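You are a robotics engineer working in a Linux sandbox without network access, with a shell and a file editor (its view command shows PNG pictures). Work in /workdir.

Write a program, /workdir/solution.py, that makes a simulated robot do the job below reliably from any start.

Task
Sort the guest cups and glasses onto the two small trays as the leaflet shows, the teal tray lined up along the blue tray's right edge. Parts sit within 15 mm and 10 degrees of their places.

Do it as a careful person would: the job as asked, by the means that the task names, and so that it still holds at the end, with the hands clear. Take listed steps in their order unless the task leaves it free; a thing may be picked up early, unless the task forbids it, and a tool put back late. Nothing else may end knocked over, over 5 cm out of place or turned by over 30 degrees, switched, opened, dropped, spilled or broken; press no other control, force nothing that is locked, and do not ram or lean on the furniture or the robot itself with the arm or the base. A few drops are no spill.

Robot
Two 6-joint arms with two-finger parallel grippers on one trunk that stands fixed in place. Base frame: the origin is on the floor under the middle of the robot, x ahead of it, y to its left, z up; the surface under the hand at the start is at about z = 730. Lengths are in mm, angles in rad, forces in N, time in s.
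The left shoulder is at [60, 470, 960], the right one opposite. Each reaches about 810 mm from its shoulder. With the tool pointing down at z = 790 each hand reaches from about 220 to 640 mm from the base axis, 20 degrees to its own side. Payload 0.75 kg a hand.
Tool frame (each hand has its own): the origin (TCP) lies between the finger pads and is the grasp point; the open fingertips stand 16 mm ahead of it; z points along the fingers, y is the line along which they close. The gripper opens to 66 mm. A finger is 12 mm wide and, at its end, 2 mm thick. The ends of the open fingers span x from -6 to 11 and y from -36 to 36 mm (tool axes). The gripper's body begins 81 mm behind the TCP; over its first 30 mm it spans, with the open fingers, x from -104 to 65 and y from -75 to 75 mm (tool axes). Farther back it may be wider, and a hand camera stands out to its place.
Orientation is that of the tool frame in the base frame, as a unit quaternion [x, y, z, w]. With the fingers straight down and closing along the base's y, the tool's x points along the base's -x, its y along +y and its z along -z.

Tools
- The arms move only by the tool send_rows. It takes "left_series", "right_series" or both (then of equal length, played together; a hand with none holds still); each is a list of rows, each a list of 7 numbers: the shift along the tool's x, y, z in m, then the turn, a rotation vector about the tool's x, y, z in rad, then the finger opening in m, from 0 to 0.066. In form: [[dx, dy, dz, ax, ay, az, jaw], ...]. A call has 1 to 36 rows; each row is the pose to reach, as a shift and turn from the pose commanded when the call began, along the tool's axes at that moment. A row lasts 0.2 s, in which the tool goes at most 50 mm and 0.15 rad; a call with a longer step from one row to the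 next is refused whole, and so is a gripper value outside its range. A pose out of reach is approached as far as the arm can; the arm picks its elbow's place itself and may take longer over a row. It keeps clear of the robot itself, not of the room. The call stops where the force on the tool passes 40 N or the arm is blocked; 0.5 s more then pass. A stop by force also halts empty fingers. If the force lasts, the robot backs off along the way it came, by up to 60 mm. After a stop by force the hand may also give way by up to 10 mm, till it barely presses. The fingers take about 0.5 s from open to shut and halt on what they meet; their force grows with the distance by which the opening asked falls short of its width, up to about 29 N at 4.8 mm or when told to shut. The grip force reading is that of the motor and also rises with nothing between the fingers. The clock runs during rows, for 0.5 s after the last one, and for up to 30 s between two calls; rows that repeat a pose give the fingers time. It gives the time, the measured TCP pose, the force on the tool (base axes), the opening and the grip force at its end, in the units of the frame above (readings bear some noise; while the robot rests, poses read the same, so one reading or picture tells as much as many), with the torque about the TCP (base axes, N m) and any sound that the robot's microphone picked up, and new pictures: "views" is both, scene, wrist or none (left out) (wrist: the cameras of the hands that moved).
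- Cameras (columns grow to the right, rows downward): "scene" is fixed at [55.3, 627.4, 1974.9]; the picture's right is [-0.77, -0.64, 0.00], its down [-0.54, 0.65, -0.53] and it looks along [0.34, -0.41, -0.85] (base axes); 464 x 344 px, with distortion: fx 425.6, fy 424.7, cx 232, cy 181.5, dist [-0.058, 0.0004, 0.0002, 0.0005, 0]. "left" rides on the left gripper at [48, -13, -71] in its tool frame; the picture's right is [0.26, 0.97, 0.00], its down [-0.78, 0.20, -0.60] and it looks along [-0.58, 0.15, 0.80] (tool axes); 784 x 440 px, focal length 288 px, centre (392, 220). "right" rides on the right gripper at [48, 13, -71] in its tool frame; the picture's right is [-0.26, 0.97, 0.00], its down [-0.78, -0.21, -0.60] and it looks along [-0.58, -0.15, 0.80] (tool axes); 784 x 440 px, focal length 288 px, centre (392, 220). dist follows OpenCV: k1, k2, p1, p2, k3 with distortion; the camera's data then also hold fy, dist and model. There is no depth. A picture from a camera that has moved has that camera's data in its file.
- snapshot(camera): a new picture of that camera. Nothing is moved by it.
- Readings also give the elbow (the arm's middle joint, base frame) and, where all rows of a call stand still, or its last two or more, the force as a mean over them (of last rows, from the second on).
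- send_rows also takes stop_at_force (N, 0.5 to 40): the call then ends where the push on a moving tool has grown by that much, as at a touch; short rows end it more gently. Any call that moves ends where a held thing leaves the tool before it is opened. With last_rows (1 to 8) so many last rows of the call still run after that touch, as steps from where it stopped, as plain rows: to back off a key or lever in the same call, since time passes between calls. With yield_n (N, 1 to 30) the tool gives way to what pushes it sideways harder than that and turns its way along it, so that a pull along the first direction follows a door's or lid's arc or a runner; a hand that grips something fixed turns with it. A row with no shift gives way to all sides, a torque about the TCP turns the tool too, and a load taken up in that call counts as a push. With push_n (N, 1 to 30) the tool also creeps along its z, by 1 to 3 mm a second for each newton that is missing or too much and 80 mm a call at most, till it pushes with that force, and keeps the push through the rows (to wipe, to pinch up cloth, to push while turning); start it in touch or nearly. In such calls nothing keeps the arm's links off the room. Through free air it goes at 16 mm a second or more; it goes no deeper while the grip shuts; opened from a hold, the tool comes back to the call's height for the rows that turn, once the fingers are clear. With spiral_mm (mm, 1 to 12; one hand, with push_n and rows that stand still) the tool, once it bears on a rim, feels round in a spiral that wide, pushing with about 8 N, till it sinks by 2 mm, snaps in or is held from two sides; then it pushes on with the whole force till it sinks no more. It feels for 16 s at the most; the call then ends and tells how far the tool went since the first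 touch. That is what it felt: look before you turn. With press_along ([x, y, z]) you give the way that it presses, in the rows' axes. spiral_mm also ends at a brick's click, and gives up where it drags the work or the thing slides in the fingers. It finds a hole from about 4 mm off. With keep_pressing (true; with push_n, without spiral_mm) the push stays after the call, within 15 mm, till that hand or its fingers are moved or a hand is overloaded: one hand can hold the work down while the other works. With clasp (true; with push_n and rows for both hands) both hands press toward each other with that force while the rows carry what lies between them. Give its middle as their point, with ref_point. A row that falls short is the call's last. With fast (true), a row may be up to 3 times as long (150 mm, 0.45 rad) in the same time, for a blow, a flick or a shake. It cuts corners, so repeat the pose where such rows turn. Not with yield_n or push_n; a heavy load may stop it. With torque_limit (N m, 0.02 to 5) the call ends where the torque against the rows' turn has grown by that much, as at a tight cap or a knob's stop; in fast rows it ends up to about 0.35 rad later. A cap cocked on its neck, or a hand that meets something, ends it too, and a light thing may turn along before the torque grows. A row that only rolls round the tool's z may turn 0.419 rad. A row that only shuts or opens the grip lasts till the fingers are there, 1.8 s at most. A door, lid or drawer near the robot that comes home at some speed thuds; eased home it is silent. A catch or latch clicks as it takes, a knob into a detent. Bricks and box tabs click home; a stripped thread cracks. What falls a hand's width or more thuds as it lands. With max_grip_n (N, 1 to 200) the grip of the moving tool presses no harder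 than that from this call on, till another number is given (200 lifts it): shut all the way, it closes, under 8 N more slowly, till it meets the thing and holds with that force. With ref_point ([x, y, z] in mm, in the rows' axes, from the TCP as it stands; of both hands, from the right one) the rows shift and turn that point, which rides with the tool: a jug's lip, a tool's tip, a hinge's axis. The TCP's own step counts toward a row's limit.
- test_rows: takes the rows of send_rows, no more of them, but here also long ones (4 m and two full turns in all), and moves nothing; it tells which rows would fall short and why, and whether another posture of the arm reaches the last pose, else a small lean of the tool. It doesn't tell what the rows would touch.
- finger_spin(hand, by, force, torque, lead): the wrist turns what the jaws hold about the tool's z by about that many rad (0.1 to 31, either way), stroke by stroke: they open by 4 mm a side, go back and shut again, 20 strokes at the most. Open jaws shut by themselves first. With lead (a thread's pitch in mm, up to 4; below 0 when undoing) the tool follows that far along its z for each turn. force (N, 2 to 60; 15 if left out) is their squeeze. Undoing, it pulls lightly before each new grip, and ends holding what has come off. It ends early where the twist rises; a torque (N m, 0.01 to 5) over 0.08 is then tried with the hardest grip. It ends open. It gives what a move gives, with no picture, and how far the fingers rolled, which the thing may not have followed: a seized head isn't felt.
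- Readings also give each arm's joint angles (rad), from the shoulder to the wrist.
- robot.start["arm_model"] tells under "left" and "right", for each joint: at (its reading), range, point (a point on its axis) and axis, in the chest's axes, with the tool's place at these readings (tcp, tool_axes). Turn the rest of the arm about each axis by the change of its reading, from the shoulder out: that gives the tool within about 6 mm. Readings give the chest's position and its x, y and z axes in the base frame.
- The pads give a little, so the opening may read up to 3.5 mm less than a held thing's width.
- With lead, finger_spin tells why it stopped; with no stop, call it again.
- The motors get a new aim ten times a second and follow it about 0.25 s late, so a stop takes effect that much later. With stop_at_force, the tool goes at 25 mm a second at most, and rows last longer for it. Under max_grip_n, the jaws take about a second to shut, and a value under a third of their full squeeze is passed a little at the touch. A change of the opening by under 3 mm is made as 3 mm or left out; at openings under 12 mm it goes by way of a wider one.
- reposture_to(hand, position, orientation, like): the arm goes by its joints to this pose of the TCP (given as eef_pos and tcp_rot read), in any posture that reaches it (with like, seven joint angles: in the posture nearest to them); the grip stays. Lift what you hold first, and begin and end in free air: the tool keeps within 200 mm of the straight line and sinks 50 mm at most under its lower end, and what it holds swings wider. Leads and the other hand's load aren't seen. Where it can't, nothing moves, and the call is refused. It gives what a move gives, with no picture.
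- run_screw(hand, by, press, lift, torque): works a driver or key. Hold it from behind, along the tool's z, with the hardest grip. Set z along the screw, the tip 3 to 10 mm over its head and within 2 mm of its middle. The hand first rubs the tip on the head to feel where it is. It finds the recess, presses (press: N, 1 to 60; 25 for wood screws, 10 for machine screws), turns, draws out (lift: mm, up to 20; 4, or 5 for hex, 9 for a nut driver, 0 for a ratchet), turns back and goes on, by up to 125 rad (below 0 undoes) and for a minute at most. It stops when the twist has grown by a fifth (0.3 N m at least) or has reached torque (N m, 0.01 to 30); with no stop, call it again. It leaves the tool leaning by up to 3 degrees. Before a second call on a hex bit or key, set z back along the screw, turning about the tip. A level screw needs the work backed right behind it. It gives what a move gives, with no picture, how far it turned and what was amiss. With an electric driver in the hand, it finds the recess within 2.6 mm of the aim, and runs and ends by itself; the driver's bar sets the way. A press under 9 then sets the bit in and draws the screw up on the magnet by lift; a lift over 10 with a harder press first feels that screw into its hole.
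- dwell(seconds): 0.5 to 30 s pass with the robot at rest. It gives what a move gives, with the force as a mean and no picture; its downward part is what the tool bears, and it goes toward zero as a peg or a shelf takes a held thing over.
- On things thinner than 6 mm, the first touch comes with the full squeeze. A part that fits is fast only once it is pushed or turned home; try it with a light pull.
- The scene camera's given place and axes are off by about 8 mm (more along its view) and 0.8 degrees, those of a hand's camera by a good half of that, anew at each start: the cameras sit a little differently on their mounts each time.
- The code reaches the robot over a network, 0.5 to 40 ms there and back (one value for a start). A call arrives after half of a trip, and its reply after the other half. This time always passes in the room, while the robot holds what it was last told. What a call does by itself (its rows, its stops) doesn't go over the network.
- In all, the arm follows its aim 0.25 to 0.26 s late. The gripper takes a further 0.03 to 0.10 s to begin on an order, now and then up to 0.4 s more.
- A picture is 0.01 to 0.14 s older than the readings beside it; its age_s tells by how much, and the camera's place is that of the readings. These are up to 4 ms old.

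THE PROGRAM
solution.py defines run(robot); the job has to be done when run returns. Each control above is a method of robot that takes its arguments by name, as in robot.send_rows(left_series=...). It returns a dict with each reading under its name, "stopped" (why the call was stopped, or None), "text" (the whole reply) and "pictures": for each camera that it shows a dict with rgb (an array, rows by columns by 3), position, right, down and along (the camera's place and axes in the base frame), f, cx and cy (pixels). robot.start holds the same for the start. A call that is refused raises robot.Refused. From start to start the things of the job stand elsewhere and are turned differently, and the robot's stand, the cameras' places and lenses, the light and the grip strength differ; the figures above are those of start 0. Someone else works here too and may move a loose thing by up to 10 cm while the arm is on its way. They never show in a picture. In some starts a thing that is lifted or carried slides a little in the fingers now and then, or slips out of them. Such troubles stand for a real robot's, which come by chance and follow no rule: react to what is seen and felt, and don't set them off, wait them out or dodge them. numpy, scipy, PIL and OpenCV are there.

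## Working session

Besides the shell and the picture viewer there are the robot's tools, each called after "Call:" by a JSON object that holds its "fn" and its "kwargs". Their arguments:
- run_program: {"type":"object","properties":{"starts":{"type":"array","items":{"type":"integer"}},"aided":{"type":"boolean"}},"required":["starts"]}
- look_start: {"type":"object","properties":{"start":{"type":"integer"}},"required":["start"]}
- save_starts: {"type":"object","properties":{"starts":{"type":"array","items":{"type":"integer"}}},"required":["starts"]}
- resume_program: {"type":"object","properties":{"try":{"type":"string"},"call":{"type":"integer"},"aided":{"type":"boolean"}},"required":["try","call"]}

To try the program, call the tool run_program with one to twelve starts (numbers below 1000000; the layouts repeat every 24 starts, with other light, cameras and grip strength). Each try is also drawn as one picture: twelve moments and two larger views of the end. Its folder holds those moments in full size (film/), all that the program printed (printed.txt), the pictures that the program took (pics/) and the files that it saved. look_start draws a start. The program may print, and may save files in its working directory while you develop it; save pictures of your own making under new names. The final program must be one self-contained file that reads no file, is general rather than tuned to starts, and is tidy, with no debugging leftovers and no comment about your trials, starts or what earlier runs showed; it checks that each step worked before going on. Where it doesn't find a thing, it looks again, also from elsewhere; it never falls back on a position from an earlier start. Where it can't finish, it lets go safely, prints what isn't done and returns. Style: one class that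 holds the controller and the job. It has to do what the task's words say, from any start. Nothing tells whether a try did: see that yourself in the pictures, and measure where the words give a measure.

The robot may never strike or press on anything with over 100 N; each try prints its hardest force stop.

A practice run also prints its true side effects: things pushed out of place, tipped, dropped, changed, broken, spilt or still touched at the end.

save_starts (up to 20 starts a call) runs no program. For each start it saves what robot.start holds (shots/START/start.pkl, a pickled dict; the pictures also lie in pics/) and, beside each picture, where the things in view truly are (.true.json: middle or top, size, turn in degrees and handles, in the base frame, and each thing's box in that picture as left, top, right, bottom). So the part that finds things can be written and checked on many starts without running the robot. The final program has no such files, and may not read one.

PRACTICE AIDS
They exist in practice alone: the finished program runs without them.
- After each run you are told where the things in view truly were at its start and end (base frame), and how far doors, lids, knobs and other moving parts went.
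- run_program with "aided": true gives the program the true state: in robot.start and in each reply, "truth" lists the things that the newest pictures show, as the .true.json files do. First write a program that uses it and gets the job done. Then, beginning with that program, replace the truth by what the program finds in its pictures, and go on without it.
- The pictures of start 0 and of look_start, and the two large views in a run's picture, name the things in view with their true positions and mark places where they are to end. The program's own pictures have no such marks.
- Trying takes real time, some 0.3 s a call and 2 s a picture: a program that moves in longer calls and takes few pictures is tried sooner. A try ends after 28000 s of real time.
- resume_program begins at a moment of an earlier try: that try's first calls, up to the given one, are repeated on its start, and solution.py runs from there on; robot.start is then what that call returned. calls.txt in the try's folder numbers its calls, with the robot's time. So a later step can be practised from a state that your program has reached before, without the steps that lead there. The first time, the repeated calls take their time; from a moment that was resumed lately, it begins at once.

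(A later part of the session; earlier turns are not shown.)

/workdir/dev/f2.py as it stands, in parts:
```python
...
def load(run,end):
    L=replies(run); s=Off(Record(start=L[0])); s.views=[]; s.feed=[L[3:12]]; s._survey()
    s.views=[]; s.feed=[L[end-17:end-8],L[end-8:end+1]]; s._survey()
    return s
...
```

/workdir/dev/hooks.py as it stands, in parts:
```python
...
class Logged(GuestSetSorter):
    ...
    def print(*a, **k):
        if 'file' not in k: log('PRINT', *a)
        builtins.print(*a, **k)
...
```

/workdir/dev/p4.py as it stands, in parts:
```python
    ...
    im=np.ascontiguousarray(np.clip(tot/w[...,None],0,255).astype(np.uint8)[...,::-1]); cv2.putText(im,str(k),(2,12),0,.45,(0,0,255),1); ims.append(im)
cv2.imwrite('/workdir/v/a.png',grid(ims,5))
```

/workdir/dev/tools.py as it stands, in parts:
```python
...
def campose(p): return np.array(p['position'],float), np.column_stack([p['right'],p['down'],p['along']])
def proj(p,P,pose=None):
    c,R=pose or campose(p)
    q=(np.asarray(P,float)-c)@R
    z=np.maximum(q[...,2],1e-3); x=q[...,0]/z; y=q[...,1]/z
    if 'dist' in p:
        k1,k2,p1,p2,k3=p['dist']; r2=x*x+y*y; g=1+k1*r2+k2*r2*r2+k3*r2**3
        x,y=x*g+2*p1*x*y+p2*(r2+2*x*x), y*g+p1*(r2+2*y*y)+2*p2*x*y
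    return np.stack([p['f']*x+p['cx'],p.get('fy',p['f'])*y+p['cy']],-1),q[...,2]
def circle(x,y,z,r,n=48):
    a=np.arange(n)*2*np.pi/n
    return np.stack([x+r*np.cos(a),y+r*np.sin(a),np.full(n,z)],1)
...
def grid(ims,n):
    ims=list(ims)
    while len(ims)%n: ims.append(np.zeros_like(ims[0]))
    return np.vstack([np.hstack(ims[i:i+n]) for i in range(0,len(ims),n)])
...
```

View /workdir/runs/024_start211/film.png

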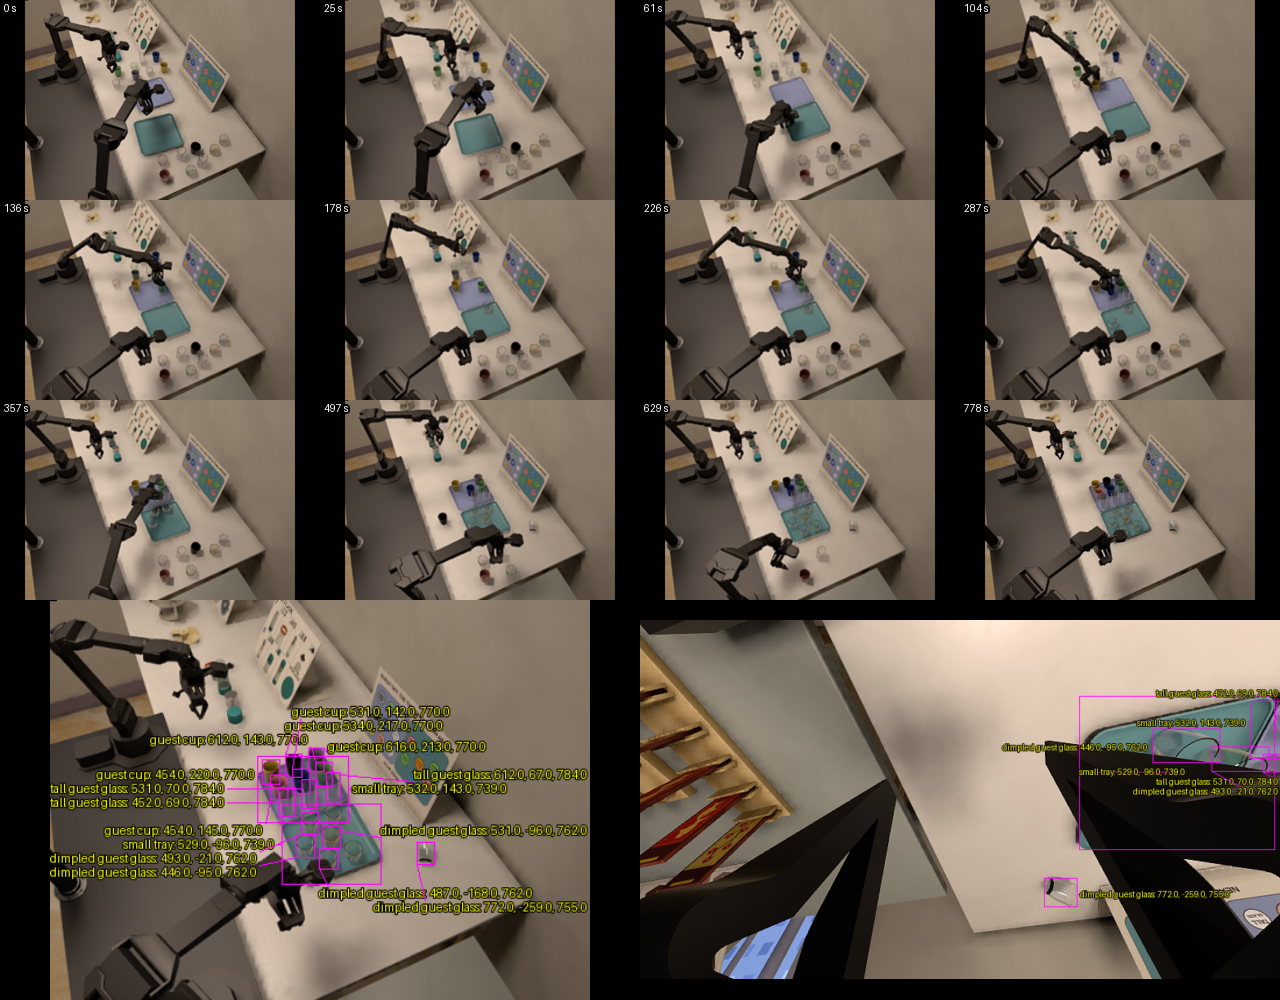

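```bash
cd /workdir/dev; export OMP_NUM_THREADS=1; cat > endv.py <<'E'
"""top view of the teal tray from the last survey, registered on the five listed glasses; measures the two unlisted ones"""
import sys,glob; from tools import *
from scipy.optimize import least_squares
from scipy.ndimage import map_coordinates, gaussian_filter
batch=sys.argv[1]; ims=[]
for l in open(f't{batch}.txt'):
    n=[float(x) for x in l.split()]; s=int(n[0]); t,v=n[4:7],np.array(n[7:]).reshape(-1,2)[9:]
    a=math.radians(t[2]+90); R=np.array([[math.cos(a),-math.sin(a)],[math.sin(a),math.cos(a)]])
    v=np.array([p for p in v if math.dist(p,t[:2])<130])
    fs=sorted(glob.glob(f'/workdir/runs/{batch}_start{s}/pics/*_right.json'))[-3]
    p=json.load(open(fs)); rgb=cv2.imread(fs[:-4]+'png'); c0,R0=campose(p)
    g=np.log(rgb.mean(2)+20); ridge=gaussian_filter(g,3)-gaussian_filter(g,.8)
    pose=lambda q:(c0+q[:3],Rot.from_rotvec(q[3:]/300).as_matrix()@R0)
    def sc(P,q,im):
        uv,_=proj(p,P,pose(q)); return map_coordinates(im,uv.T[::-1],order=1).mean()
    P=np.vstack([circle(*x,790,25.5,36) for x in v]); from scipy.optimize import minimize
    r2=gaussian_filter(np.maximum(ridge,0),1.5)
    c=sorted(((-sc(P,np.array([0,0,z,rx,ry,rz]),r2),(0,0,z,rx,ry,rz)) for z in (-15,0,15) for rx in range(-33,34,3) for ry in range(-33,34,3) for rz in (-20,-10,0,10,20)))[:6]
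    best=min((minimize(lambda q:-sc(P,q,im)+1e-5*(q[:3]**2).sum(),minimize(lambda q:-sc(P,q,r2)+1e-5*(q[:3]**2).sum(),np.array(x[1],float),method='Powell').x,method='Powell') for x in c for im in [ridge]),key=lambda r:r.fun); q=best.x
    out=[]
    for k in ((42,74),(42,-74)):
        m=max((sc(circle(*(t[:2]+R@np.add(k,(dx,dy))),790,25.5,36),q,ridge),dx,dy) for dx in range(-20,21) for dy in range(-20,21)); out.append('%.0f mm (%.2f)'%(math.hypot(*m[1:]),m[0]))
    print(s,'fit %.2f'%-best.fun,'unlisted off:',*out)
    u,w=np.meshgrid(np.arange(140,-140,-.8),np.arange(135,-135,-.8),indexing='ij'); G=np.dstack([np.dstack([u,w])@R.T+t[:2],790+0*u])
    im=cv2.remap(rgb,proj(p,G,pose(q))[0].astype(np.float32),None,cv2.INTER_CUBIC)
    for k in ((42,74),(42,-74)): cv2.circle(im,(int((135-k[1])/.8),int((140-k[0])/.8)),3,(255,0,255),-1)
    cv2.putText(im,str(s),(4,18),0,.6,(0,0,255),2); ims.append(im)
cv2.imwrite('/workdir/v/a.png',grid(ims,4))
E
timeout 570 python3 endv.py 024
```

```text
200 fit 0.10 unlisted off: 2 mm (0.19) 4 mm (0.35)
201 fit 0.15 unlisted off: 2 mm (0.20) 3 mm (0.13)
202 fit 0.09 unlisted off: 1 mm (0.11) 1 mm (0.35)
203 fit 0.14 unlisted off: 1 mm (0.16) 3 mm (0.07)
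204 fit 0.10 unlisted off: 2 mm (0.15) 4 mm (0.32)
205 fit 0.10 unlisted off: 4 mm (0.13) 2 mm (0.29)
206 fit 0.09 unlisted off: 3 mm (0.12) 4 mm (0.39)
207 fit 0.14 unlisted off: 1 mm (0.29) 2 mm (0.28)
208 fit 0.12 unlisted off: 1 mm (0.17) 1 mm (0.07)
209 fit 0.24 unlisted off: 2 mm (0.47) 2 mm (0.56)
210 fit 0.08 unlisted off: 4 mm (0.06) 18 mm (0.05)
211 fit 0.03 unlisted off: 28 mm (0.00) 4 mm (0.13)
```

View /workdir/v/a.png

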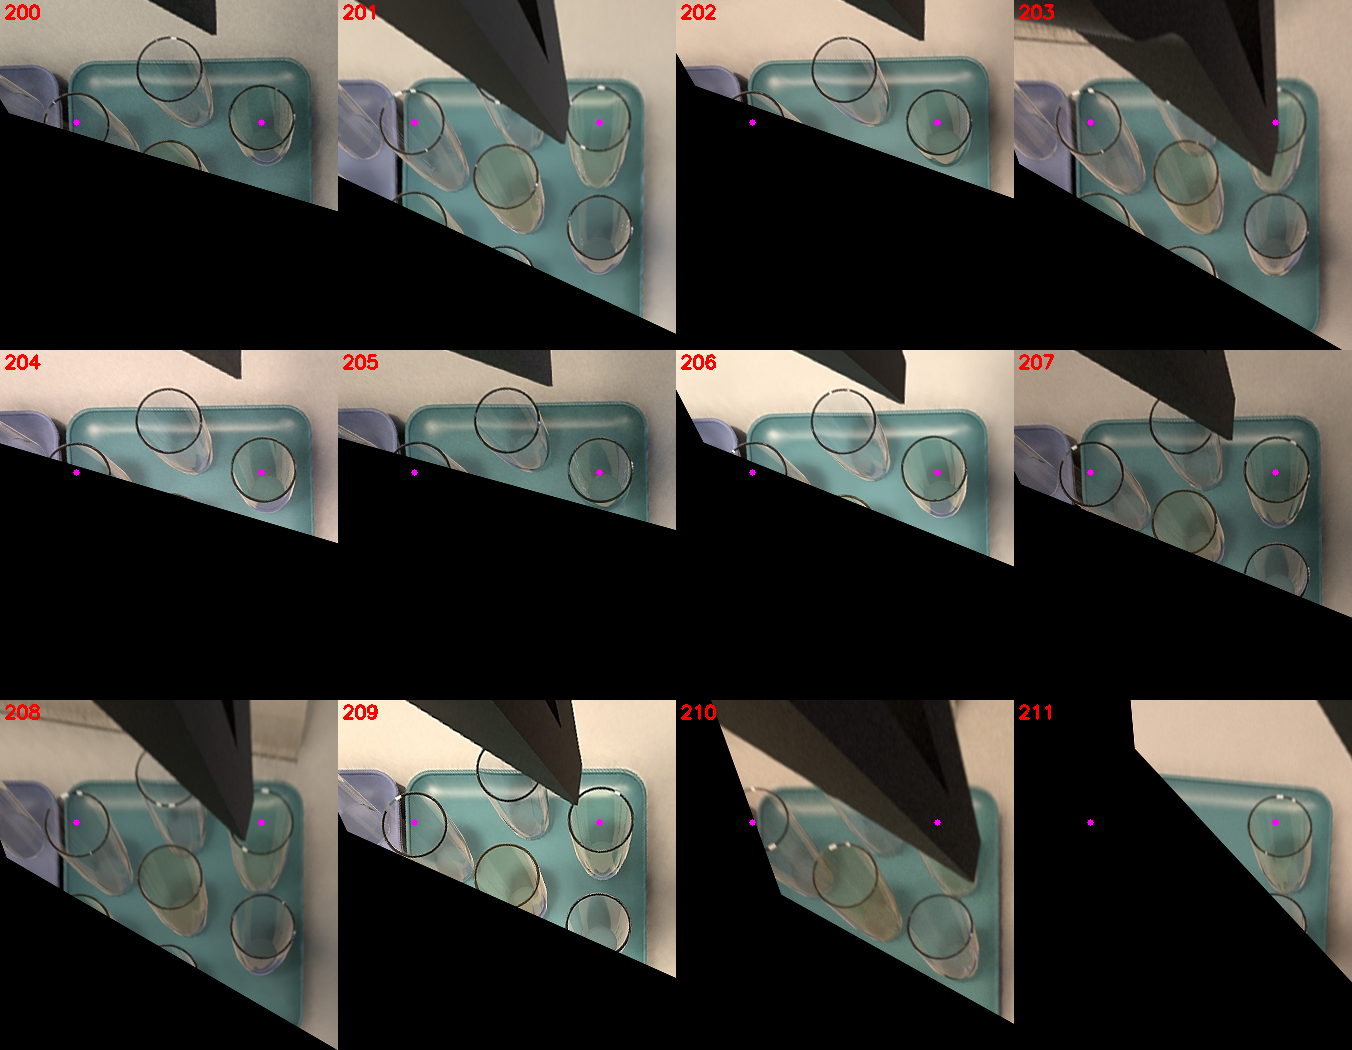

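```bash
cd /workdir/dev; export OMP_NUM_THREADS=1; sed -i "s/_right.json'))\[-3\]/_right.json'))[int(sys.argv[2])]/" endv.py; timeout 570 python3 endv.py 024 -1
```

```text
200 fit 0.23 unlisted off: 1 mm (0.10) 3 mm (0.17)
201 fit 0.13 unlisted off: 3 mm (0.11) 4 mm (0.08)
202 fit 0.23 unlisted off: 18 mm (0.08) 0 mm (0.18)
203 fit 0.10 unlisted off: 10 mm (0.04) 2 mm (0.07)
204 fit 0.24 unlisted off: 1 mm (0.13) 1 mm (0.22)
205 fit 0.23 unlisted off: 2 mm (0.12) 2 mm (0.22)
206 fit 0.25 unlisted off: 1 mm (0.09) 4 mm (0.17)
207 fit 0.24 unlisted off: 0 mm (0.11) 2 mm (0.15)
208 fit 0.10 unlisted off: 22 mm (0.06) 1 mm (0.06)
209 fit 0.47 unlisted off: 1 mm (0.15) 2 mm (0.39)
210 fit 0.06 unlisted off: 22 mm (0.04) 4 mm (0.05)
211 fit 0.14 unlisted off: 0 mm (0.12) 1 mm (0.09)
```

View /workdir/v/a.png

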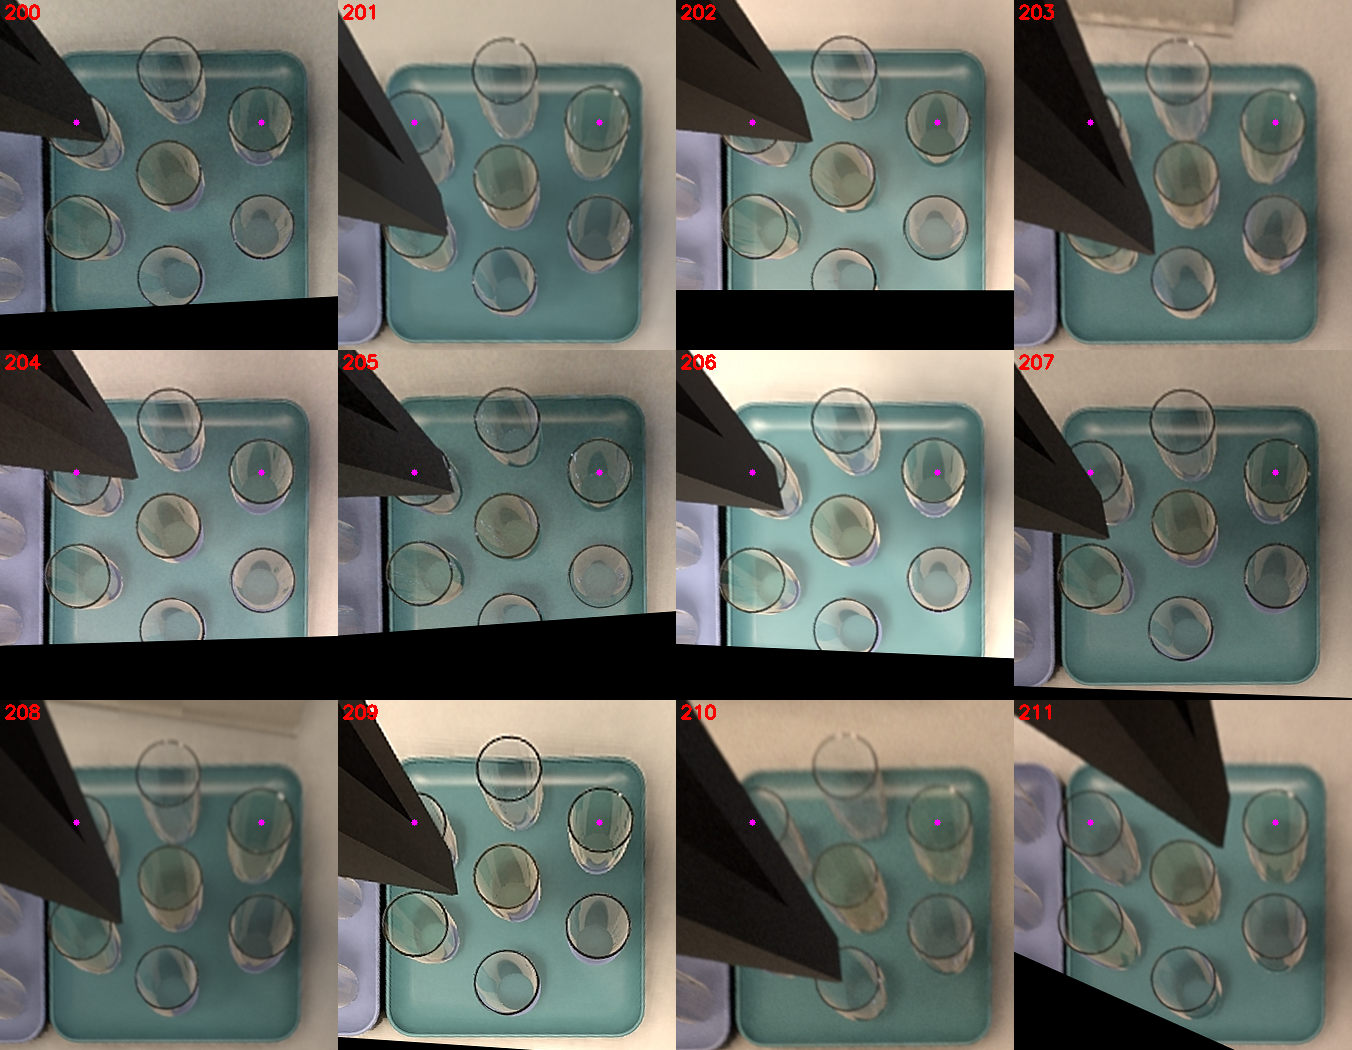

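Call:
{"fn": "run_program", "kwargs": {"starts": [212,213,214,215,216,217,218,219,220,221,222,223]}}

```text
start 212: the program ran to its end; ended at 661 s after 249 calls; force stops 0; side effects: none; picture: runs/025_start212/film.png
truly, at the start (base frame, mm): small tray middle [503.0, 138.0, 739.0], turned -87.0 degrees; small tray middle [448.0, -168.0, 739.0], turned -94.0 degrees; guest cup middle [514.0, 354.0, 766.0], turned -62.0 degrees; guest cup middle [326.0, 412.0, 766.0], turned 105.0 degrees; guest cup middle [609.0, -350.0, 766.0], turned 37.0 degrees; guest cup middle [767.0, 379.0, 766.0], turned -78.0 degrees; guest cup middle [728.0, 285.0, 766.0], turned 83.0 degrees; guest cup middle [404.0, -451.0, 766.0], turned 144.0 degrees; tall guest glass middle [601.0, 443.0, 780.0], turned 122.0 degrees; tall guest glass middle [507.0, -352.0, 780.0], turned 131.0 degrees; tall guest glass middle [597.0, -435.0, 780.0], turned -165.0 degrees; dimpled guest glass middle [425.0, -350.0, 758.0], turned 169.0 degrees; dimpled guest glass middle [511.0, 455.0, 758.0], turned 41.0 degrees; dimpled guest glass middle [754.0, -404.0, 758.0], turned 83.0 degrees; dimpled guest glass middle [650.0, -248.0, 758.0], turned -171.0 degrees; dimpled guest glass middle [599.0, 337.0, 758.0], turned 16.0 degrees
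truly, at the end (base frame, mm): small tray middle [503.0, 138.0, 739.0], turned -87.0 degrees; small tray middle [516.0, -102.0, 739.0], turned -87.0 degrees; guest cup middle [582.0, 215.0, 770.0], turned -92.0 degrees; guest cup middle [587.0, 142.0, 770.0], turned 56.0 degrees; guest cup middle [500.0, 211.0, 770.0], turned 97.0 degrees; guest cup middle [505.0, 138.0, 770.0], turned -148.0 degrees; guest cup middle [420.0, 206.0, 770.0], turned 113.0 degrees; guest cup middle [424.0, 134.0, 770.0], turned 144.0 degrees; tall guest glass middle [587.0, 70.0, 784.0], turned 82.0 degrees; tall guest glass middle [430.0, 60.0, 784.0], turned -170.0 degrees; tall guest glass middle [507.0, 64.0, 784.0], turned -152.0 degrees; dimpled guest glass middle [479.0, -178.0, 762.0], turned -152.0 degrees; dimpled guest glass middle [474.0, -30.0, 762.0], turned -8.0 degrees; dimpled guest glass middle [603.0, -99.0, 762.0], turned 102.0 degrees; dimpled guest glass middle [517.0, -101.0, 762.0], turned -129.0 degrees; dimpled guest glass middle [433.0, -105.0, 762.0], turned 6.0 degrees
Done: all stands as the leaflet shows.

start 213: the program ran to its end; ended at 636 s after 241 calls; force stops 0; side effects: none; picture: runs/025_start213/film.png
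truly, at the start (base frame, mm): small tray middle [505.0, 145.0, 739.0], turned -89.0 degrees; small tray middle [478.0, -145.0, 739.0], turned -95.0 degrees; guest cup middle [496.0, 323.0, 766.0], turned -47.0 degrees; guest cup middle [330.0, 370.0, 766.0], turned 109.0 degrees; guest cup middle [596.0, -346.0, 766.0], turned 13.0 degrees; guest cup middle [789.0, 367.0, 766.0], turned -88.0 degrees; guest cup middle [678.0, 358.0, 766.0], turned 57.0 degrees; guest cup middle [394.0, -360.0, 766.0], turned 111.0 degrees; tall guest glass middle [610.0, 440.0, 780.0], turned 95.0 degrees; tall guest glass middle [507.0, -352.0, 780.0], turned 131.0 degrees; tall guest glass middle [592.0, -448.0, 780.0], turned -170.0 degrees; dimpled guest glass middle [293.0, -349.0, 758.0], turned 141.0 degrees; dimpled guest glass middle [535.0, 417.0, 758.0], turned 13.0 degrees; dimpled guest glass middle [784.0, -319.0, 758.0], turned 106.0 degrees; dimpled guest glass middle [682.0, -266.0, 758.0], turned 163.0 degrees; dimpled guest glass middle [595.0, 320.0, 758.0], turned 50.0 degrees
truly, at the end (base frame, mm): small tray middle [505.0, 145.0, 739.0], turned -89.0 degrees; small tray middle [511.0, -97.0, 739.0], turned -89.0 degrees; guest cup middle [583.0, 220.0, 770.0], turned -66.0 degrees; guest cup middle [587.0, 146.0, 770.0], turned 59.0 degrees; guest cup middle [502.0, 219.0, 770.0], turned 93.0 degrees; guest cup middle [505.0, 140.0, 770.0], turned -39.0 degrees; guest cup middle [423.0, 217.0, 770.0], turned 27.0 degrees; guest cup middle [427.0, 143.0, 770.0], turned -149.0 degrees; tall guest glass middle [588.0, 72.0, 784.0], turned 55.0 degrees; tall guest glass middle [506.0, 71.0, 784.0], turned -149.0 degrees; tall guest glass middle [425.0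, 71.0, 784.0], turned -109.0 degrees; dimpled guest glass middle [470.0, -171.0, 762.0], turned 171.0 degrees; dimpled guest glass middle [470.0, -26.0, 762.0], turned -27.0 degrees; dimpled guest glass middle [595.0, -96.0, 762.0], turned 166.0 degrees; dimpled guest glass middle [508.0, -96.0, 762.0], turned 163.0 degrees; dimpled guest glass middle [428.0, -99.0, 762.0], turned 10.0 degrees
Done: all stands as the leaflet shows.

start 214: the program ran to its end; ended at 654 s after 250 calls; force stops 0; side effects: none; picture: runs/025_start214/film.png
truly, at the start (base frame, mm): small tray middle [488.0, 134.0, 739.0], turned -90.0 degrees; small tray middle [433.0, -147.0, 739.0], turned -103.0 degrees; guest cup middle [519.0, 325.0, 766.0], turned -85.0 degrees; guest cup middle [405.0, 406.0, 766.0], turned 73.0 degrees; guest cup middle [596.0, -347.0, 766.0], turned 27.0 degrees; guest cup middle [753.0, 427.0, 766.0], turned -72.0 degrees; guest cup middle [706.0, 327.0, 766.0], turned 31.0 degrees; guest cup middle [402.0, -435.0, 766.0], turned 164.0 degrees; tall guest glass middle [604.0, 451.0, 780.0], turned 81.0 degrees; tall guest glass middle [507.0, -352.0, 780.0], turned 131.0 degrees; tall guest glass middle [598.0, -436.0, 780.0], turned -155.0 degrees; dimpled guest glass middle [417.0, -336.0, 758.0], turned -179.0 degrees; dimpled guest glass middle [518.0, 422.0, 758.0], turned 31.0 degrees; dimpled guest glass middle [782.0, -380.0, 758.0], turned 52.0 degrees; dimpled guest glass middle [697.0, -299.0, 758.0], turned -174.0 degrees; dimpled guest glass middle [595.0, 320.0, 758.0], turned 50.0 degrees
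truly, at the end (base frame, mm): small tray middle [488.0, 134.0, 739.0], turned -90.0 degrees; small tray middle [490.0, -106.0, 739.0], turned -90.0 degrees; guest cup middle [567.0, 208.0, 770.0], turned -105.0 degrees; guest cup middle [570.0, 133.0, 770.0], turned 53.0 degrees; guest cup middle [488.0, 206.0, 770.0], turned 86.0 degrees; guest cup middle [486.0, 132.0, 770.0], turned -63.0 degrees; guest cup middle [408.0, 205.0, 770.0], turned 42.0 degrees; guest cup middle [409.0, 133.0, 770.0], turned 164.0 degrees; tall guest glass middle [571.0, 59.0, 784.0], turned 31.0 degrees; tall guest glass middle [410.0, 62.0, 784.0], turned -179.0 degrees; tall guest glass middle [488.0, 61.0, 784.0], turned -145.0 degrees; dimpled guest glass middle [449.0, -180.0, 762.0], turned -158.0 degrees; dimpled guest glass middle [449.0, -32.0, 762.0], turned -18.0 degrees; dimpled guest glass middle [575.0, -104.0, 762.0], turned 112.0 degrees; dimpled guest glass middle [490.0, -108.0, 762.0], turned -155.0 degrees; dimpled guest glass middle [405.0, -105.0, 762.0], turned 12.0 degrees
Done: all stands as the leaflet shows.

start 215: the program ran to its end; ended at 650 s after 250 calls; force stops 0; side effects: none; picture: runs/025_start215/film.png
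truly, at the start (base frame, mm): small tray middle [497.0, 141.0, 739.0], turned -90.0 degrees; small tray middle [606.0, -154.0, 739.0], turned -95.0 degrees; guest cup middle [494.0, 323.0, 766.0], turned -46.0 degrees; guest cup middle [390.0, 388.0, 766.0], turned 88.0 degrees; guest cup middle [562.0, -345.0, 766.0], turned 46.0 degrees; guest cup middle [679.0, 419.0, 766.0], turned -90.0 degrees; guest cup middle [692.0, 267.0, 766.0], turned 27.0 degrees; guest cup middle [310.0, -393.0, 766.0], turned 131.0 degrees; tall guest glass middle [605.0, 442.0, 780.0], turned 93.0 degrees; tall guest glass middle [391.0, -268.0, 780.0], turned 136.0 degrees; tall guest glass middle [593.0, -435.0, 780.0], turned -160.0 degrees; dimpled guest glass middle [439.0, -347.0, 758.0], turned 175.0 degrees; dimpled guest glass middle [527.0, 415.0, 758.0], turned 44.0 degrees; dimpled guest glass middle [783.0, -440.0, 758.0], turned 96.0 degrees; dimpled guest glass middle [736.0, -328.0, 758.0], turned -176.0 degrees; dimpled guest glass middle [595.0, 320.0, 758.0], turned 50.0 degrees
truly, at the end (base frame, mm): small tray middle [497.0, 141.0, 739.0], turned -90.0 degrees; small tray middle [499.0, -103.0, 739.0], turned -91.0 degrees; guest cup middle [580.0, 213.0, 770.0], turned -66.0 degrees; guest cup middle [579.0, 140.0, 770.0], turned 37.0 degrees; guest cup middle [497.0, 216.0, 770.0], turned 116.0 degrees; guest cup middle [499.0, 141.0, 770.0], turned -130.0 degrees; guest cup middle [418.0, 216.0, 770.0], turned -22.0 degrees; guest cup middle [419.0, 140.0, 770.0], turned -129.0 degrees; tall guest glass middle [577.0, 67.0, 784.0], turned 43.0 degrees; tall guest glass middle [497.0, 69.0, 784.0], turned 106.0 degrees; tall guest glass middle [418.0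, 67.0, 784.0], turned -102.0 degrees; dimpled guest glass middle [457.0, -176.0, 762.0], turned -164.0 degrees; dimpled guest glass middle [460.0, -31.0, 762.0], turned -16.0 degrees; dimpled guest glass middle [580.0, -106.0, 762.0], turned 99.0 degrees; dimpled guest glass middle [497.0, -102.0, 762.0], turned -179.0 degrees; dimpled guest glass middle [416.0, -96.0, 762.0], turned -8.0 degrees
Done: all stands as the leaflet shows.

start 216: the program ran to its end; ended at 975 s after 348 calls; force stops 0; side effects: none; picture: runs/025_start216/film.png
truly, at the start (base frame, mm): small tray middle [502.0, 128.0, 739.0], turned -92.0 degrees; small tray middle [506.0, -150.0, 739.0], turned -95.0 degrees; guest cup middle [505.0, 311.0, 766.0], turned -49.0 degrees; guest cup middle [333.0, 415.0, 766.0], turned 113.0 degrees; guest cup middle [603.0, -342.0, 766.0], turned 49.0 degrees; guest cup middle [686.0, 445.0, 766.0], turned -58.0 degrees; guest cup middle [694.0, 325.0, 766.0], turned 62.0 degrees; guest cup middle [413.0, -364.0, 766.0], turned 118.0 degrees; tall guest glass middle [598.0, 412.0, 780.0], turned 106.0 degrees; tall guest glass middle [507.0, -329.0, 780.0], turned 131.0 degrees; tall guest glass middle [591.0, -452.0, 780.0], turned -156.0 degrees; dimpled guest glass middle [308.0, -363.0, 758.0], turned 157.0 degrees; dimpled guest glass middle [508.0, 432.0, 758.0], turned 5.0 degrees; dimpled guest glass middle [777.0, -333.0, 758.0], turned 86.0 degrees; dimpled guest glass middle [691.0, -318.0, 758.0], turned 168.0 degrees; dimpled guest glass middle [595.0, 320.0, 758.0], turned 50.0 degrees
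truly, at the end (base frame, mm): small tray middle [502.0, 128.0, 739.0], turned -92.0 degrees; small tray middle [498.0, -116.0, 739.0], turned -93.0 degrees; guest cup middle [586.0, 200.0, 770.0], turned -78.0 degrees; guest cup middle [584.0, 125.0, 770.0], turned 54.0 degrees; guest cup middle [504.0, 203.0, 770.0], turned 110.0 degrees; guest cup middle [502.0, 126.0, 770.0], turned -98.0 degrees; guest cup middle [425.0, 205.0, 770.0], turned 2.0 degrees; guest cup middle [422.0, 129.0, 770.0], turned 108.0 degrees; tall guest glass middle [581.0, 48.0, 784.0], turned 46.0 degrees; tall guest glass middle [498.0, 56.0, 784.0], turned 123.0 degrees; tall guest glass middle [422.0, 58.0, 784.0], turned 19.0 degrees; dimpled guest glass middle [453.0, -189.0, 762.0], turned 177.0 degrees; dimpled guest glass middle [463.0, -39.0, 762.0], turned -87.0 degrees; dimpled guest glass middle [582.0, -120.0, 762.0], turned 156.0 degrees; dimpled guest glass middle [496.0, -116.0, 762.0], turned -162.0 degrees; dimpled guest glass middle [413.0, -111.0, 762.0], turned 40.0 degrees
Looking again: the pink dimpled glass is not where it was
Looking again: the arm stopped short: stopped in row 9 (right hand): the held thing left the tool; the commanded pose is now the measured one
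Done: all stands as the leaflet shows.

start 217: the program ran to its end; ended at 736 s after 276 calls; force stops 0; side effects: none; picture: runs/025_start217/film.png
truly, at the start (base frame, mm): small tray middle [557.0, 134.0, 739.0], turned -85.0 degrees; small tray middle [482.0, -161.0, 739.0], turned -99.0 degrees; guest cup middle [494.0, 326.0, 766.0], turned -67.0 degrees; guest cup middle [380.0, 451.0, 766.0], turned 114.0 degrees; guest cup middle [700.0, -361.0, 766.0], turned 50.0 degrees; guest cup middle [711.0, 421.0, 766.0], turned -110.0 degrees; guest cup middle [679.0, 321.0, 766.0], turned 38.0 degrees; guest cup middle [405.0, -444.0, 766.0], turned 147.0 degrees; tall guest glass middle [605.0, 458.0, 780.0], turned 107.0 degrees; tall guest glass middle [505.0, -348.0, 780.0], turned 128.0 degrees; tall guest glass middle [593.0, -453.0, 780.0], turned -156.0 degrees; dimpled guest glass middle [373.0, -352.0, 758.0], turned 179.0 degrees; dimpled guest glass middle [519.0, 446.0, 758.0], turned 13.0 degrees; dimpled guest glass middle [711.0, -459.0, 758.0], turned 85.0 degrees; dimpled guest glass middle [762.0, -240.0, 758.0], turned -173.0 degrees; dimpled guest glass middle [595.0, 320.0, 758.0], turned 50.0 degrees
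truly, at the end (base frame, mm): small tray middle [557.0, 134.0, 739.0], turned -85.0 degrees; small tray middle [579.0, -108.0, 739.0], turned -86.0 degrees; guest cup middle [630.0, 216.0, 770.0], turned -88.0 degrees; guest cup middle [639.0, 141.0, 770.0], turned 35.0 degrees; guest cup middle [554.0, 207.0, 770.0], turned 111.0 degrees; guest cup middle [556.0, 133.0, 770.0], turned -140.0 degrees; guest cup middle [472.0, 200.0, 770.0], turned 18.0 degrees; guest cup middle [479.0, 127.0, 770.0], turned -102.0 degrees; tall guest glass middle [645.0, 69.0, 784.0], turned 37.0 degrees; tall guest glass middle [483.0, 55.0, 784.0], turned 118.0 degrees; tall guest glass middle [562.0, 63.0, 784.0], turned -155.0 degrees; dimpled guest glass middle [617.0, -28.0, 762.0], turned -120.0 degrees; dimpled guest glass middle [532.0, -38.0, 762.0], turned -67.0 degrees; dimpled guest glass middle [662.0, -102.0, 762.0], turned 114.0 degrees; dimpled guest glass middle [580.0, -107.0, 762.0], turned 166.0 degrees; dimpled guest glass middle [499.0, -115.0, 762.0], turned -33.0 degrees
Looking again: the teal tray is not where it was
Done: all stands as the leaflet shows.

start 218: the program ran to its end; ended at 677 s after 251 calls; force stops 0; side effects: none; picture: runs/025_start218/film.png
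truly, at the start (base frame, mm): small tray middle [519.0, 134.0, 739.0], turned -83.0 degrees; small tray middle [447.0, -166.0, 739.0], turned -88.0 degrees; guest cup middle [511.0, 325.0, 766.0], turned -50.0 degrees; guest cup middle [300.0, 300.0, 766.0], turned 102.0 degrees; guest cup middle [595.0, -342.0, 766.0], turned 31.0 degrees; guest cup middle [782.0, 349.0, 766.0], turned -114.0 degrees; guest cup middle [730.0, 255.0, 766.0], turned 18.0 degrees; guest cup middle [321.0, -385.0, 766.0], turned 125.0 degrees; tall guest glass middle [607.0, 449.0, 780.0], turned 101.0 degrees; tall guest glass middle [508.0, -350.0, 780.0], turned 134.0 degrees; tall guest glass middle [597.0, -438.0, 780.0], turned -164.0 degrees; dimpled guest glass middle [428.0, -350.0, 758.0], turned 170.0 degrees; dimpled guest glass middle [517.0, 421.0, 758.0], turned 26.0 degrees; dimpled guest glass middle [756.0, -383.0, 758.0], turned 81.0 degrees; dimpled guest glass middle [720.0, -304.0, 758.0], turned -178.0 degrees; dimpled guest glass middle [597.0, 327.0, 758.0], turned 63.0 degrees
truly, at the end (base frame, mm): small tray middle [519.0, 134.0, 739.0], turned -83.0 degrees; small tray middle [546.0, -104.0, 739.0], turned -84.0 degrees; guest cup middle [590.0, 217.0, 770.0], turned -70.0 degrees; guest cup middle [601.0, 140.0, 770.0], turned 162.0 degrees; guest cup middle [511.0, 204.0, 770.0], turned 101.0 degrees; guest cup middle [520.0, 135.0, 770.0], turned 176.0 degrees; guest cup middle [432.0, 200.0, 770.0], turned -41.0 degrees; guest cup middle [440.0, 126.0, 770.0], turned -135.0 degrees; tall guest glass middle [611.0, 66.0, 784.0], turned 34.0 degrees; tall guest glass middle [448.0, 52.0, 784.0], turned 145.0 degrees; tall guest glass middle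 [525.0, 61.0, 784.0], turned -164.0 degrees; dimpled guest glass middle [514.0, -181.0, 762.0], turned 180.0 degrees; dimpled guest glass middle [498.0, -35.0, 762.0], turned -54.0 degrees; dimpled guest glass middle [630.0, -92.0, 762.0], turned 90.0 degrees; dimpled guest glass middle [547.0, -103.0, 762.0], turned 172.0 degrees; dimpled guest glass middle [462.0, -113.0, 762.0], turned -17.0 degrees
Done: all stands as the leaflet shows.

start 219: the program ran to its end; ended at 720 s after 277 calls; force stops 0; side effects: none; picture: runs/025_start219/film.png
truly, at the start (base frame, mm): small tray middle [543.0, 116.0, 739.0], turned -89.0 degrees; small tray middle [540.0, -158.0, 739.0], turned -99.0 degrees; guest cup middle [465.0, 321.0, 766.0], turned -59.0 degrees; guest cup middle [379.0, 410.0, 766.0], turned 96.0 degrees; guest cup middle [618.0, -355.0, 766.0], turned 46.0 degrees; guest cup middle [787.0, 341.0, 766.0], turned -98.0 degrees; guest cup middle [688.0, 332.0, 766.0], turned 63.0 degrees; guest cup middle [360.0, -442.0, 766.0], turned 126.0 degrees; tall guest glass middle [604.0, 404.0, 780.0], turned 103.0 degrees; tall guest glass middle [508.0, -352.0, 780.0], turned 131.0 degrees; tall guest glass middle [598.0, -446.0, 780.0], turned -165.0 degrees; dimpled guest glass middle [429.0, -352.0, 758.0], turned 173.0 degrees; dimpled guest glass middle [513.0, 433.0, 758.0], turned 35.0 degrees; dimpled guest glass middle [744.0, -436.0, 758.0], turned 115.0 degrees; dimpled guest glass middle [748.0, -298.0, 758.0], turned 166.0 degrees; dimpled guest glass middle [595.0, 320.0, 758.0], turned 50.0 degrees
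truly, at the end (base frame, mm): small tray middle [543.0, 116.0, 739.0], turned -89.0 degrees; small tray middle [550.0, -130.0, 739.0], turned -90.0 degrees; guest cup middle [621.0, 192.0, 770.0], turned -79.0 degrees; guest cup middle [623.0, 118.0, 770.0], turned 25.0 degrees; guest cup middle [541.0, 189.0, 770.0], turned 176.0 degrees; guest cup middle [542.0, 113.0, 770.0], turned -47.0 degrees; guest cup middle [463.0, 186.0, 770.0], turned 33.0 degrees; guest cup middle [463.0, 113.0, 770.0], turned -113.0 degrees; tall guest glass middle [627.0, 41.0, 784.0], turned 23.0 degrees; tall guest glass middle [464.0, 40.0, 784.0], turned -169.0 degrees; tall guest glass middle [545.0, 40.0, 784.0], turned -165.0 degrees; dimpled guest glass middle [508.0, -204.0, 762.0], turned -146.0 degrees; dimpled guest glass middle [509.0, -56.0, 762.0], turned -65.0 degrees; dimpled guest glass middle [632.0, -129.0, 762.0], turned 124.0 degrees; dimpled guest glass middle [552.0, -130.0, 762.0], turned -115.0 degrees; dimpled guest glass middle [468.0, -130.0, 762.0], turned -41.0 degrees
Done: all stands as the leaflet shows.

start 220: the program ran to its end; ended at 650 s after 251 calls; force stops 0; side effects: none; picture: runs/025_start220/film.png
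truly, at the start (base frame, mm): small tray middle [512.0, 189.0, 739.0], turned -94.0 degrees; small tray middle [471.0, -117.0, 739.0], turned -94.0 degrees; guest cup middle [511.0, 375.0, 766.0], turned -50.0 degrees; guest cup middle [353.0, 450.0, 766.0], turned 100.0 degrees; guest cup middle [663.0, -294.0, 766.0], turned 69.0 degrees; guest cup middle [738.0, 480.0, 766.0], turned -114.0 degrees; guest cup middle [705.0, 266.0, 766.0], turned 79.0 degrees; guest cup middle [396.0, -309.0, 766.0], turned 117.0 degrees; tall guest glass middle [597.0, 471.0, 780.0], turned 98.0 degrees; tall guest glass middle [507.0, -302.0, 780.0], turned 131.0 degrees; tall guest glass middle [600.0, -391.0, 780.0], turned -164.0 degrees; dimpled guest glass middle [304.0, -310.0, 758.0], turned -169.0 degrees; dimpled guest glass middle [519.0, 471.0, 758.0], turned 33.0 degrees; dimpled guest glass middle [769.0, -314.0, 758.0], turned 72.0 degrees; dimpled guest glass middle [709.0, -167.0, 758.0], turned 141.0 degrees; dimpled guest glass middle [595.0, 370.0, 758.0], turned 50.0 degrees
truly, at the end (base frame, mm): small tray middle [512.0, 189.0, 739.0], turned -94.0 degrees; small tray middle [496.0, -53.0, 739.0], turned -95.0 degrees; guest cup middle [598.0, 258.0, 770.0], turned -81.0 degrees; guest cup middle [594.0, 183.0, 770.0], turned 70.0 degrees; guest cup middle [519.0, 264.0, 770.0], turned 128.0 degrees; guest cup middle [510.0, 188.0, 770.0], turned -144.0 degrees; guest cup middle [441.0, 269.0, 770.0], turned 29.0 degrees; guest cup middle [433.0, 193.0, 770.0], turned 166.0 degrees; tall guest glass middle [586.0, 110.0, 784.0], turned 48.0 degrees; tall guest glass middle [503.0, 119.0, 784.0], turned 111.0 degrees; tall guest glass middle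 [427.0, 124.0, 784.0], turned -85.0 degrees; dimpled guest glass middle [448.0, -124.0, 762.0], turned -159.0 degrees; dimpled guest glass middle [462.0, 23.0, 762.0], turned -26.0 degrees; dimpled guest glass middle [579.0, -60.0, 762.0], turned 122.0 degrees; dimpled guest glass middle [495.0, -50.0, 762.0], turned 121.0 degrees; dimpled guest glass middle [414.0, -45.0, 762.0], turned 0.0 degrees
Done: all stands as the leaflet shows.

start 221: the program ran to its end; ended at 698 s after 263 calls; force stops 0; side effects: none; picture: runs/025_start221/film.png
truly, at the start (base frame, mm): small tray middle [563.0, 139.0, 739.0], turned -88.0 degrees; small tray middle [545.0, -166.0, 739.0], turned -87.0 degrees; guest cup middle [508.0, 317.0, 766.0], turned -48.0 degrees; guest cup middle [389.0, 456.0, 766.0], turned 130.0 degrees; guest cup middle [620.0, -359.0, 766.0], turned 49.0 degrees; guest cup middle [766.0, 410.0, 766.0], turned -92.0 degrees; guest cup middle [761.0, 253.0, 766.0], turned 31.0 degrees; guest cup middle [325.0, -433.0, 766.0], turned 106.0 degrees; tall guest glass middle [595.0, 446.0, 780.0], turned 104.0 degrees; tall guest glass middle [508.0, -354.0, 780.0], turned 132.0 degrees; tall guest glass middle [592.0, -458.0, 780.0], turned -152.0 degrees; dimpled guest glass middle [293.0, -298.0, 758.0], turned -164.0 degrees; dimpled guest glass middle [510.0, 412.0, 758.0], turned 37.0 degrees; dimpled guest glass middle [727.0, -432.0, 758.0], turned 66.0 degrees; dimpled guest glass middle [770.0, -341.0, 758.0], turned -155.0 degrees; dimpled guest glass middle [595.0, 320.0, 758.0], turned 50.0 degrees
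truly, at the end (base frame, mm): small tray middle [563.0, 139.0, 739.0], turned -88.0 degrees; small tray middle [576.0, -105.0, 739.0], turned -88.0 degrees; guest cup middle [643.0, 215.0, 770.0], turned -68.0 degrees; guest cup middle [644.0, 142.0, 770.0], turned 49.0 degrees; guest cup middle [561.0, 210.0, 770.0], turned 118.0 degrees; guest cup middle [565.0, 136.0, 770.0], turned -41.0 degrees; guest cup middle [482.0, 208.0, 770.0], turned 65.0 degrees; guest cup middle [485.0, 135.0, 770.0], turned -154.0 degrees; tall guest glass middle [647.0, 70.0, 784.0], turned 35.0 degrees; tall guest glass middle [488.0, 61.0, 784.0], turned -147.0 degrees; tall guest glass middle [565.0, 69.0, 784.0], turned -151.0 degrees; dimpled guest glass middle [537.0, -178.0, 762.0], turned -174.0 degrees; dimpled guest glass middle [535.0, -31.0, 762.0], turned -44.0 degrees; dimpled guest glass middle [662.0, -104.0, 762.0], turned 116.0 degrees; dimpled guest glass middle [576.0, -104.0, 762.0], turned -165.0 degrees; dimpled guest glass middle [492.0, -107.0, 762.0], turned 80.0 degrees
Done: all stands as the leaflet shows.

start 222: the program ran to its end; ended at 659 s after 249 calls; force stops 0; side effects: none; picture: runs/025_start222/film.png
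truly, at the start (base frame, mm): small tray middle [515.0, 125.0, 739.0], turned -96.0 degrees; small tray middle [511.0, -163.0, 739.0], turned -92.0 degrees; guest cup middle [511.0, 325.0, 766.0], turned -50.0 degrees; guest cup middle [415.0, 442.0, 766.0], turned 120.0 degrees; guest cup middle [657.0, -337.0, 766.0], turned 8.0 degrees; guest cup middle [787.0, 314.0, 766.0], turned -55.0 degrees; guest cup middle [687.0, 347.0, 766.0], turned 42.0 degrees; guest cup middle [416.0, -403.0, 766.0], turned 130.0 degrees; tall guest glass middle [595.0, 418.0, 780.0], turned 69.0 degrees; tall guest glass middle [507.0, -352.0, 780.0], turned 131.0 degrees; tall guest glass middle [589.0, -446.0, 780.0], turned -155.0 degrees; dimpled guest glass middle [312.0, -239.0, 758.0], turned 175.0 degrees; dimpled guest glass middle [511.0, 457.0, 758.0], turned 22.0 degrees; dimpled guest glass middle [744.0, -450.0, 758.0], turned 72.0 degrees; dimpled guest glass middle [764.0, -333.0, 758.0], turned -177.0 degrees; dimpled guest glass middle [596.0, 312.0, 758.0], turned 52.0 degrees
truly, at the end (base frame, mm): small tray middle [515.0, 125.0, 739.0], turned -96.0 degrees; small tray middle [492.0, -119.0, 739.0], turned -97.0 degrees; guest cup middle [602.0, 190.0, 770.0], turned -80.0 degrees; guest cup middle [596.0, 117.0, 770.0], turned 60.0 degrees; guest cup middle [521.0, 200.0, 770.0], turned 88.0 degrees; guest cup middle [515.0, 124.0, 770.0], turned -15.0 degrees; guest cup middle [444.0, 206.0, 770.0], turned 13.0 degrees; guest cup middle [436.0, 132.0, 770.0], turned 120.0 degrees; tall guest glass middle [586.0, 43.0, 784.0], turned -11.0 degrees; tall guest glass middle [507.0, 50.0, 784.0], turned -149.0 degrees; tall guest glass middle [434.0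, 60.0, 784.0], turned -96.0 degrees; dimpled guest glass middle [441.0, -188.0, 762.0], turned -175.0 degrees; dimpled guest glass middle [461.0, -45.0, 762.0], turned -48.0 degrees; dimpled guest glass middle [575.0, -127.0, 762.0], turned 103.0 degrees; dimpled guest glass middle [491.0, -124.0, 762.0], turned 162.0 degrees; dimpled guest glass middle [410.0, -107.0, 762.0], turned 12.0 degrees
Done: all stands as the leaflet shows.

start 223: the program ran to its end; ended at 719 s after 275 calls; force stops 0; side effects: none; picture: runs/025_start223/film.png
truly, at the start (base frame, mm): small tray middle [556.0, 135.0, 739.0], turned -95.0 degrees; small tray middle [581.0, -163.0, 739.0], turned -91.0 degrees; guest cup middle [497.0, 322.0, 766.0], turned -48.0 degrees; guest cup middle [426.0, 444.0, 766.0], turned 85.0 degrees; guest cup middle [606.0, -349.0, 766.0], turned 29.0 degrees; guest cup middle [778.0, 380.0, 766.0], turned -48.0 degrees; guest cup middle [682.0, 363.0, 766.0], turned 33.0 degrees; guest cup middle [410.0, -443.0, 766.0], turned 141.0 degrees; tall guest glass middle [597.0, 425.0, 780.0], turned 85.0 degrees; tall guest glass middle [505.0, -352.0, 780.0], turned 139.0 degrees; tall guest glass middle [596.0, -444.0, 780.0], turned -164.0 degrees; dimpled guest glass middle [355.0, -352.0, 758.0], turned 180.0 degrees; dimpled guest glass middle [510.0, 412.0, 758.0], turned 37.0 degrees; dimpled guest glass middle [780.0, -321.0, 758.0], turned 88.0 degrees; dimpled guest glass middle [709.0, -372.0, 758.0], turned -178.0 degrees; dimpled guest glass middle [595.0, 320.0, 758.0], turned 50.0 degrees
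truly, at the end (base frame, mm): small tray middle [556.0, 135.0, 739.0], turned -95.0 degrees; small tray middle [537.0, -109.0, 739.0], turned -97.0 degrees; guest cup middle [643.0, 202.0, 770.0], turned -78.0 degrees; guest cup middle [636.0, 126.0, 770.0], turned -5.0 degrees; guest cup middle [563.0, 209.0, 770.0], turned 89.0 degrees; guest cup middle [556.0, 131.0, 770.0], turned -19.0 degrees; guest cup middle [486.0, 216.0, 770.0], turned 13.0 degrees; guest cup middle [478.0, 141.0, 770.0], turned -159.0 degrees; tall guest glass middle [632.0, 55.0, 784.0], turned 15.0 degrees; tall guest glass middle [552.0, 61.0, 784.0], turned 119.0 degrees; tall guest glass middle [473.0, 67.0, 784.0], turned -85.0 degrees; dimpled guest glass middle [488.0, -177.0, 762.0], turned -170.0 degrees; dimpled guest glass middle [507.0, -31.0, 762.0], turned -53.0 degrees; dimpled guest glass middle [621.0, -117.0, 762.0], turned 157.0 degrees; dimpled guest glass middle [536.0, -108.0, 762.0], turned -138.0 degrees; dimpled guest glass middle [454.0, -101.0, 762.0], turned 70.0 degrees
Looking again: the black cup is not where it was
Done: all stands as the leaflet shows.
```

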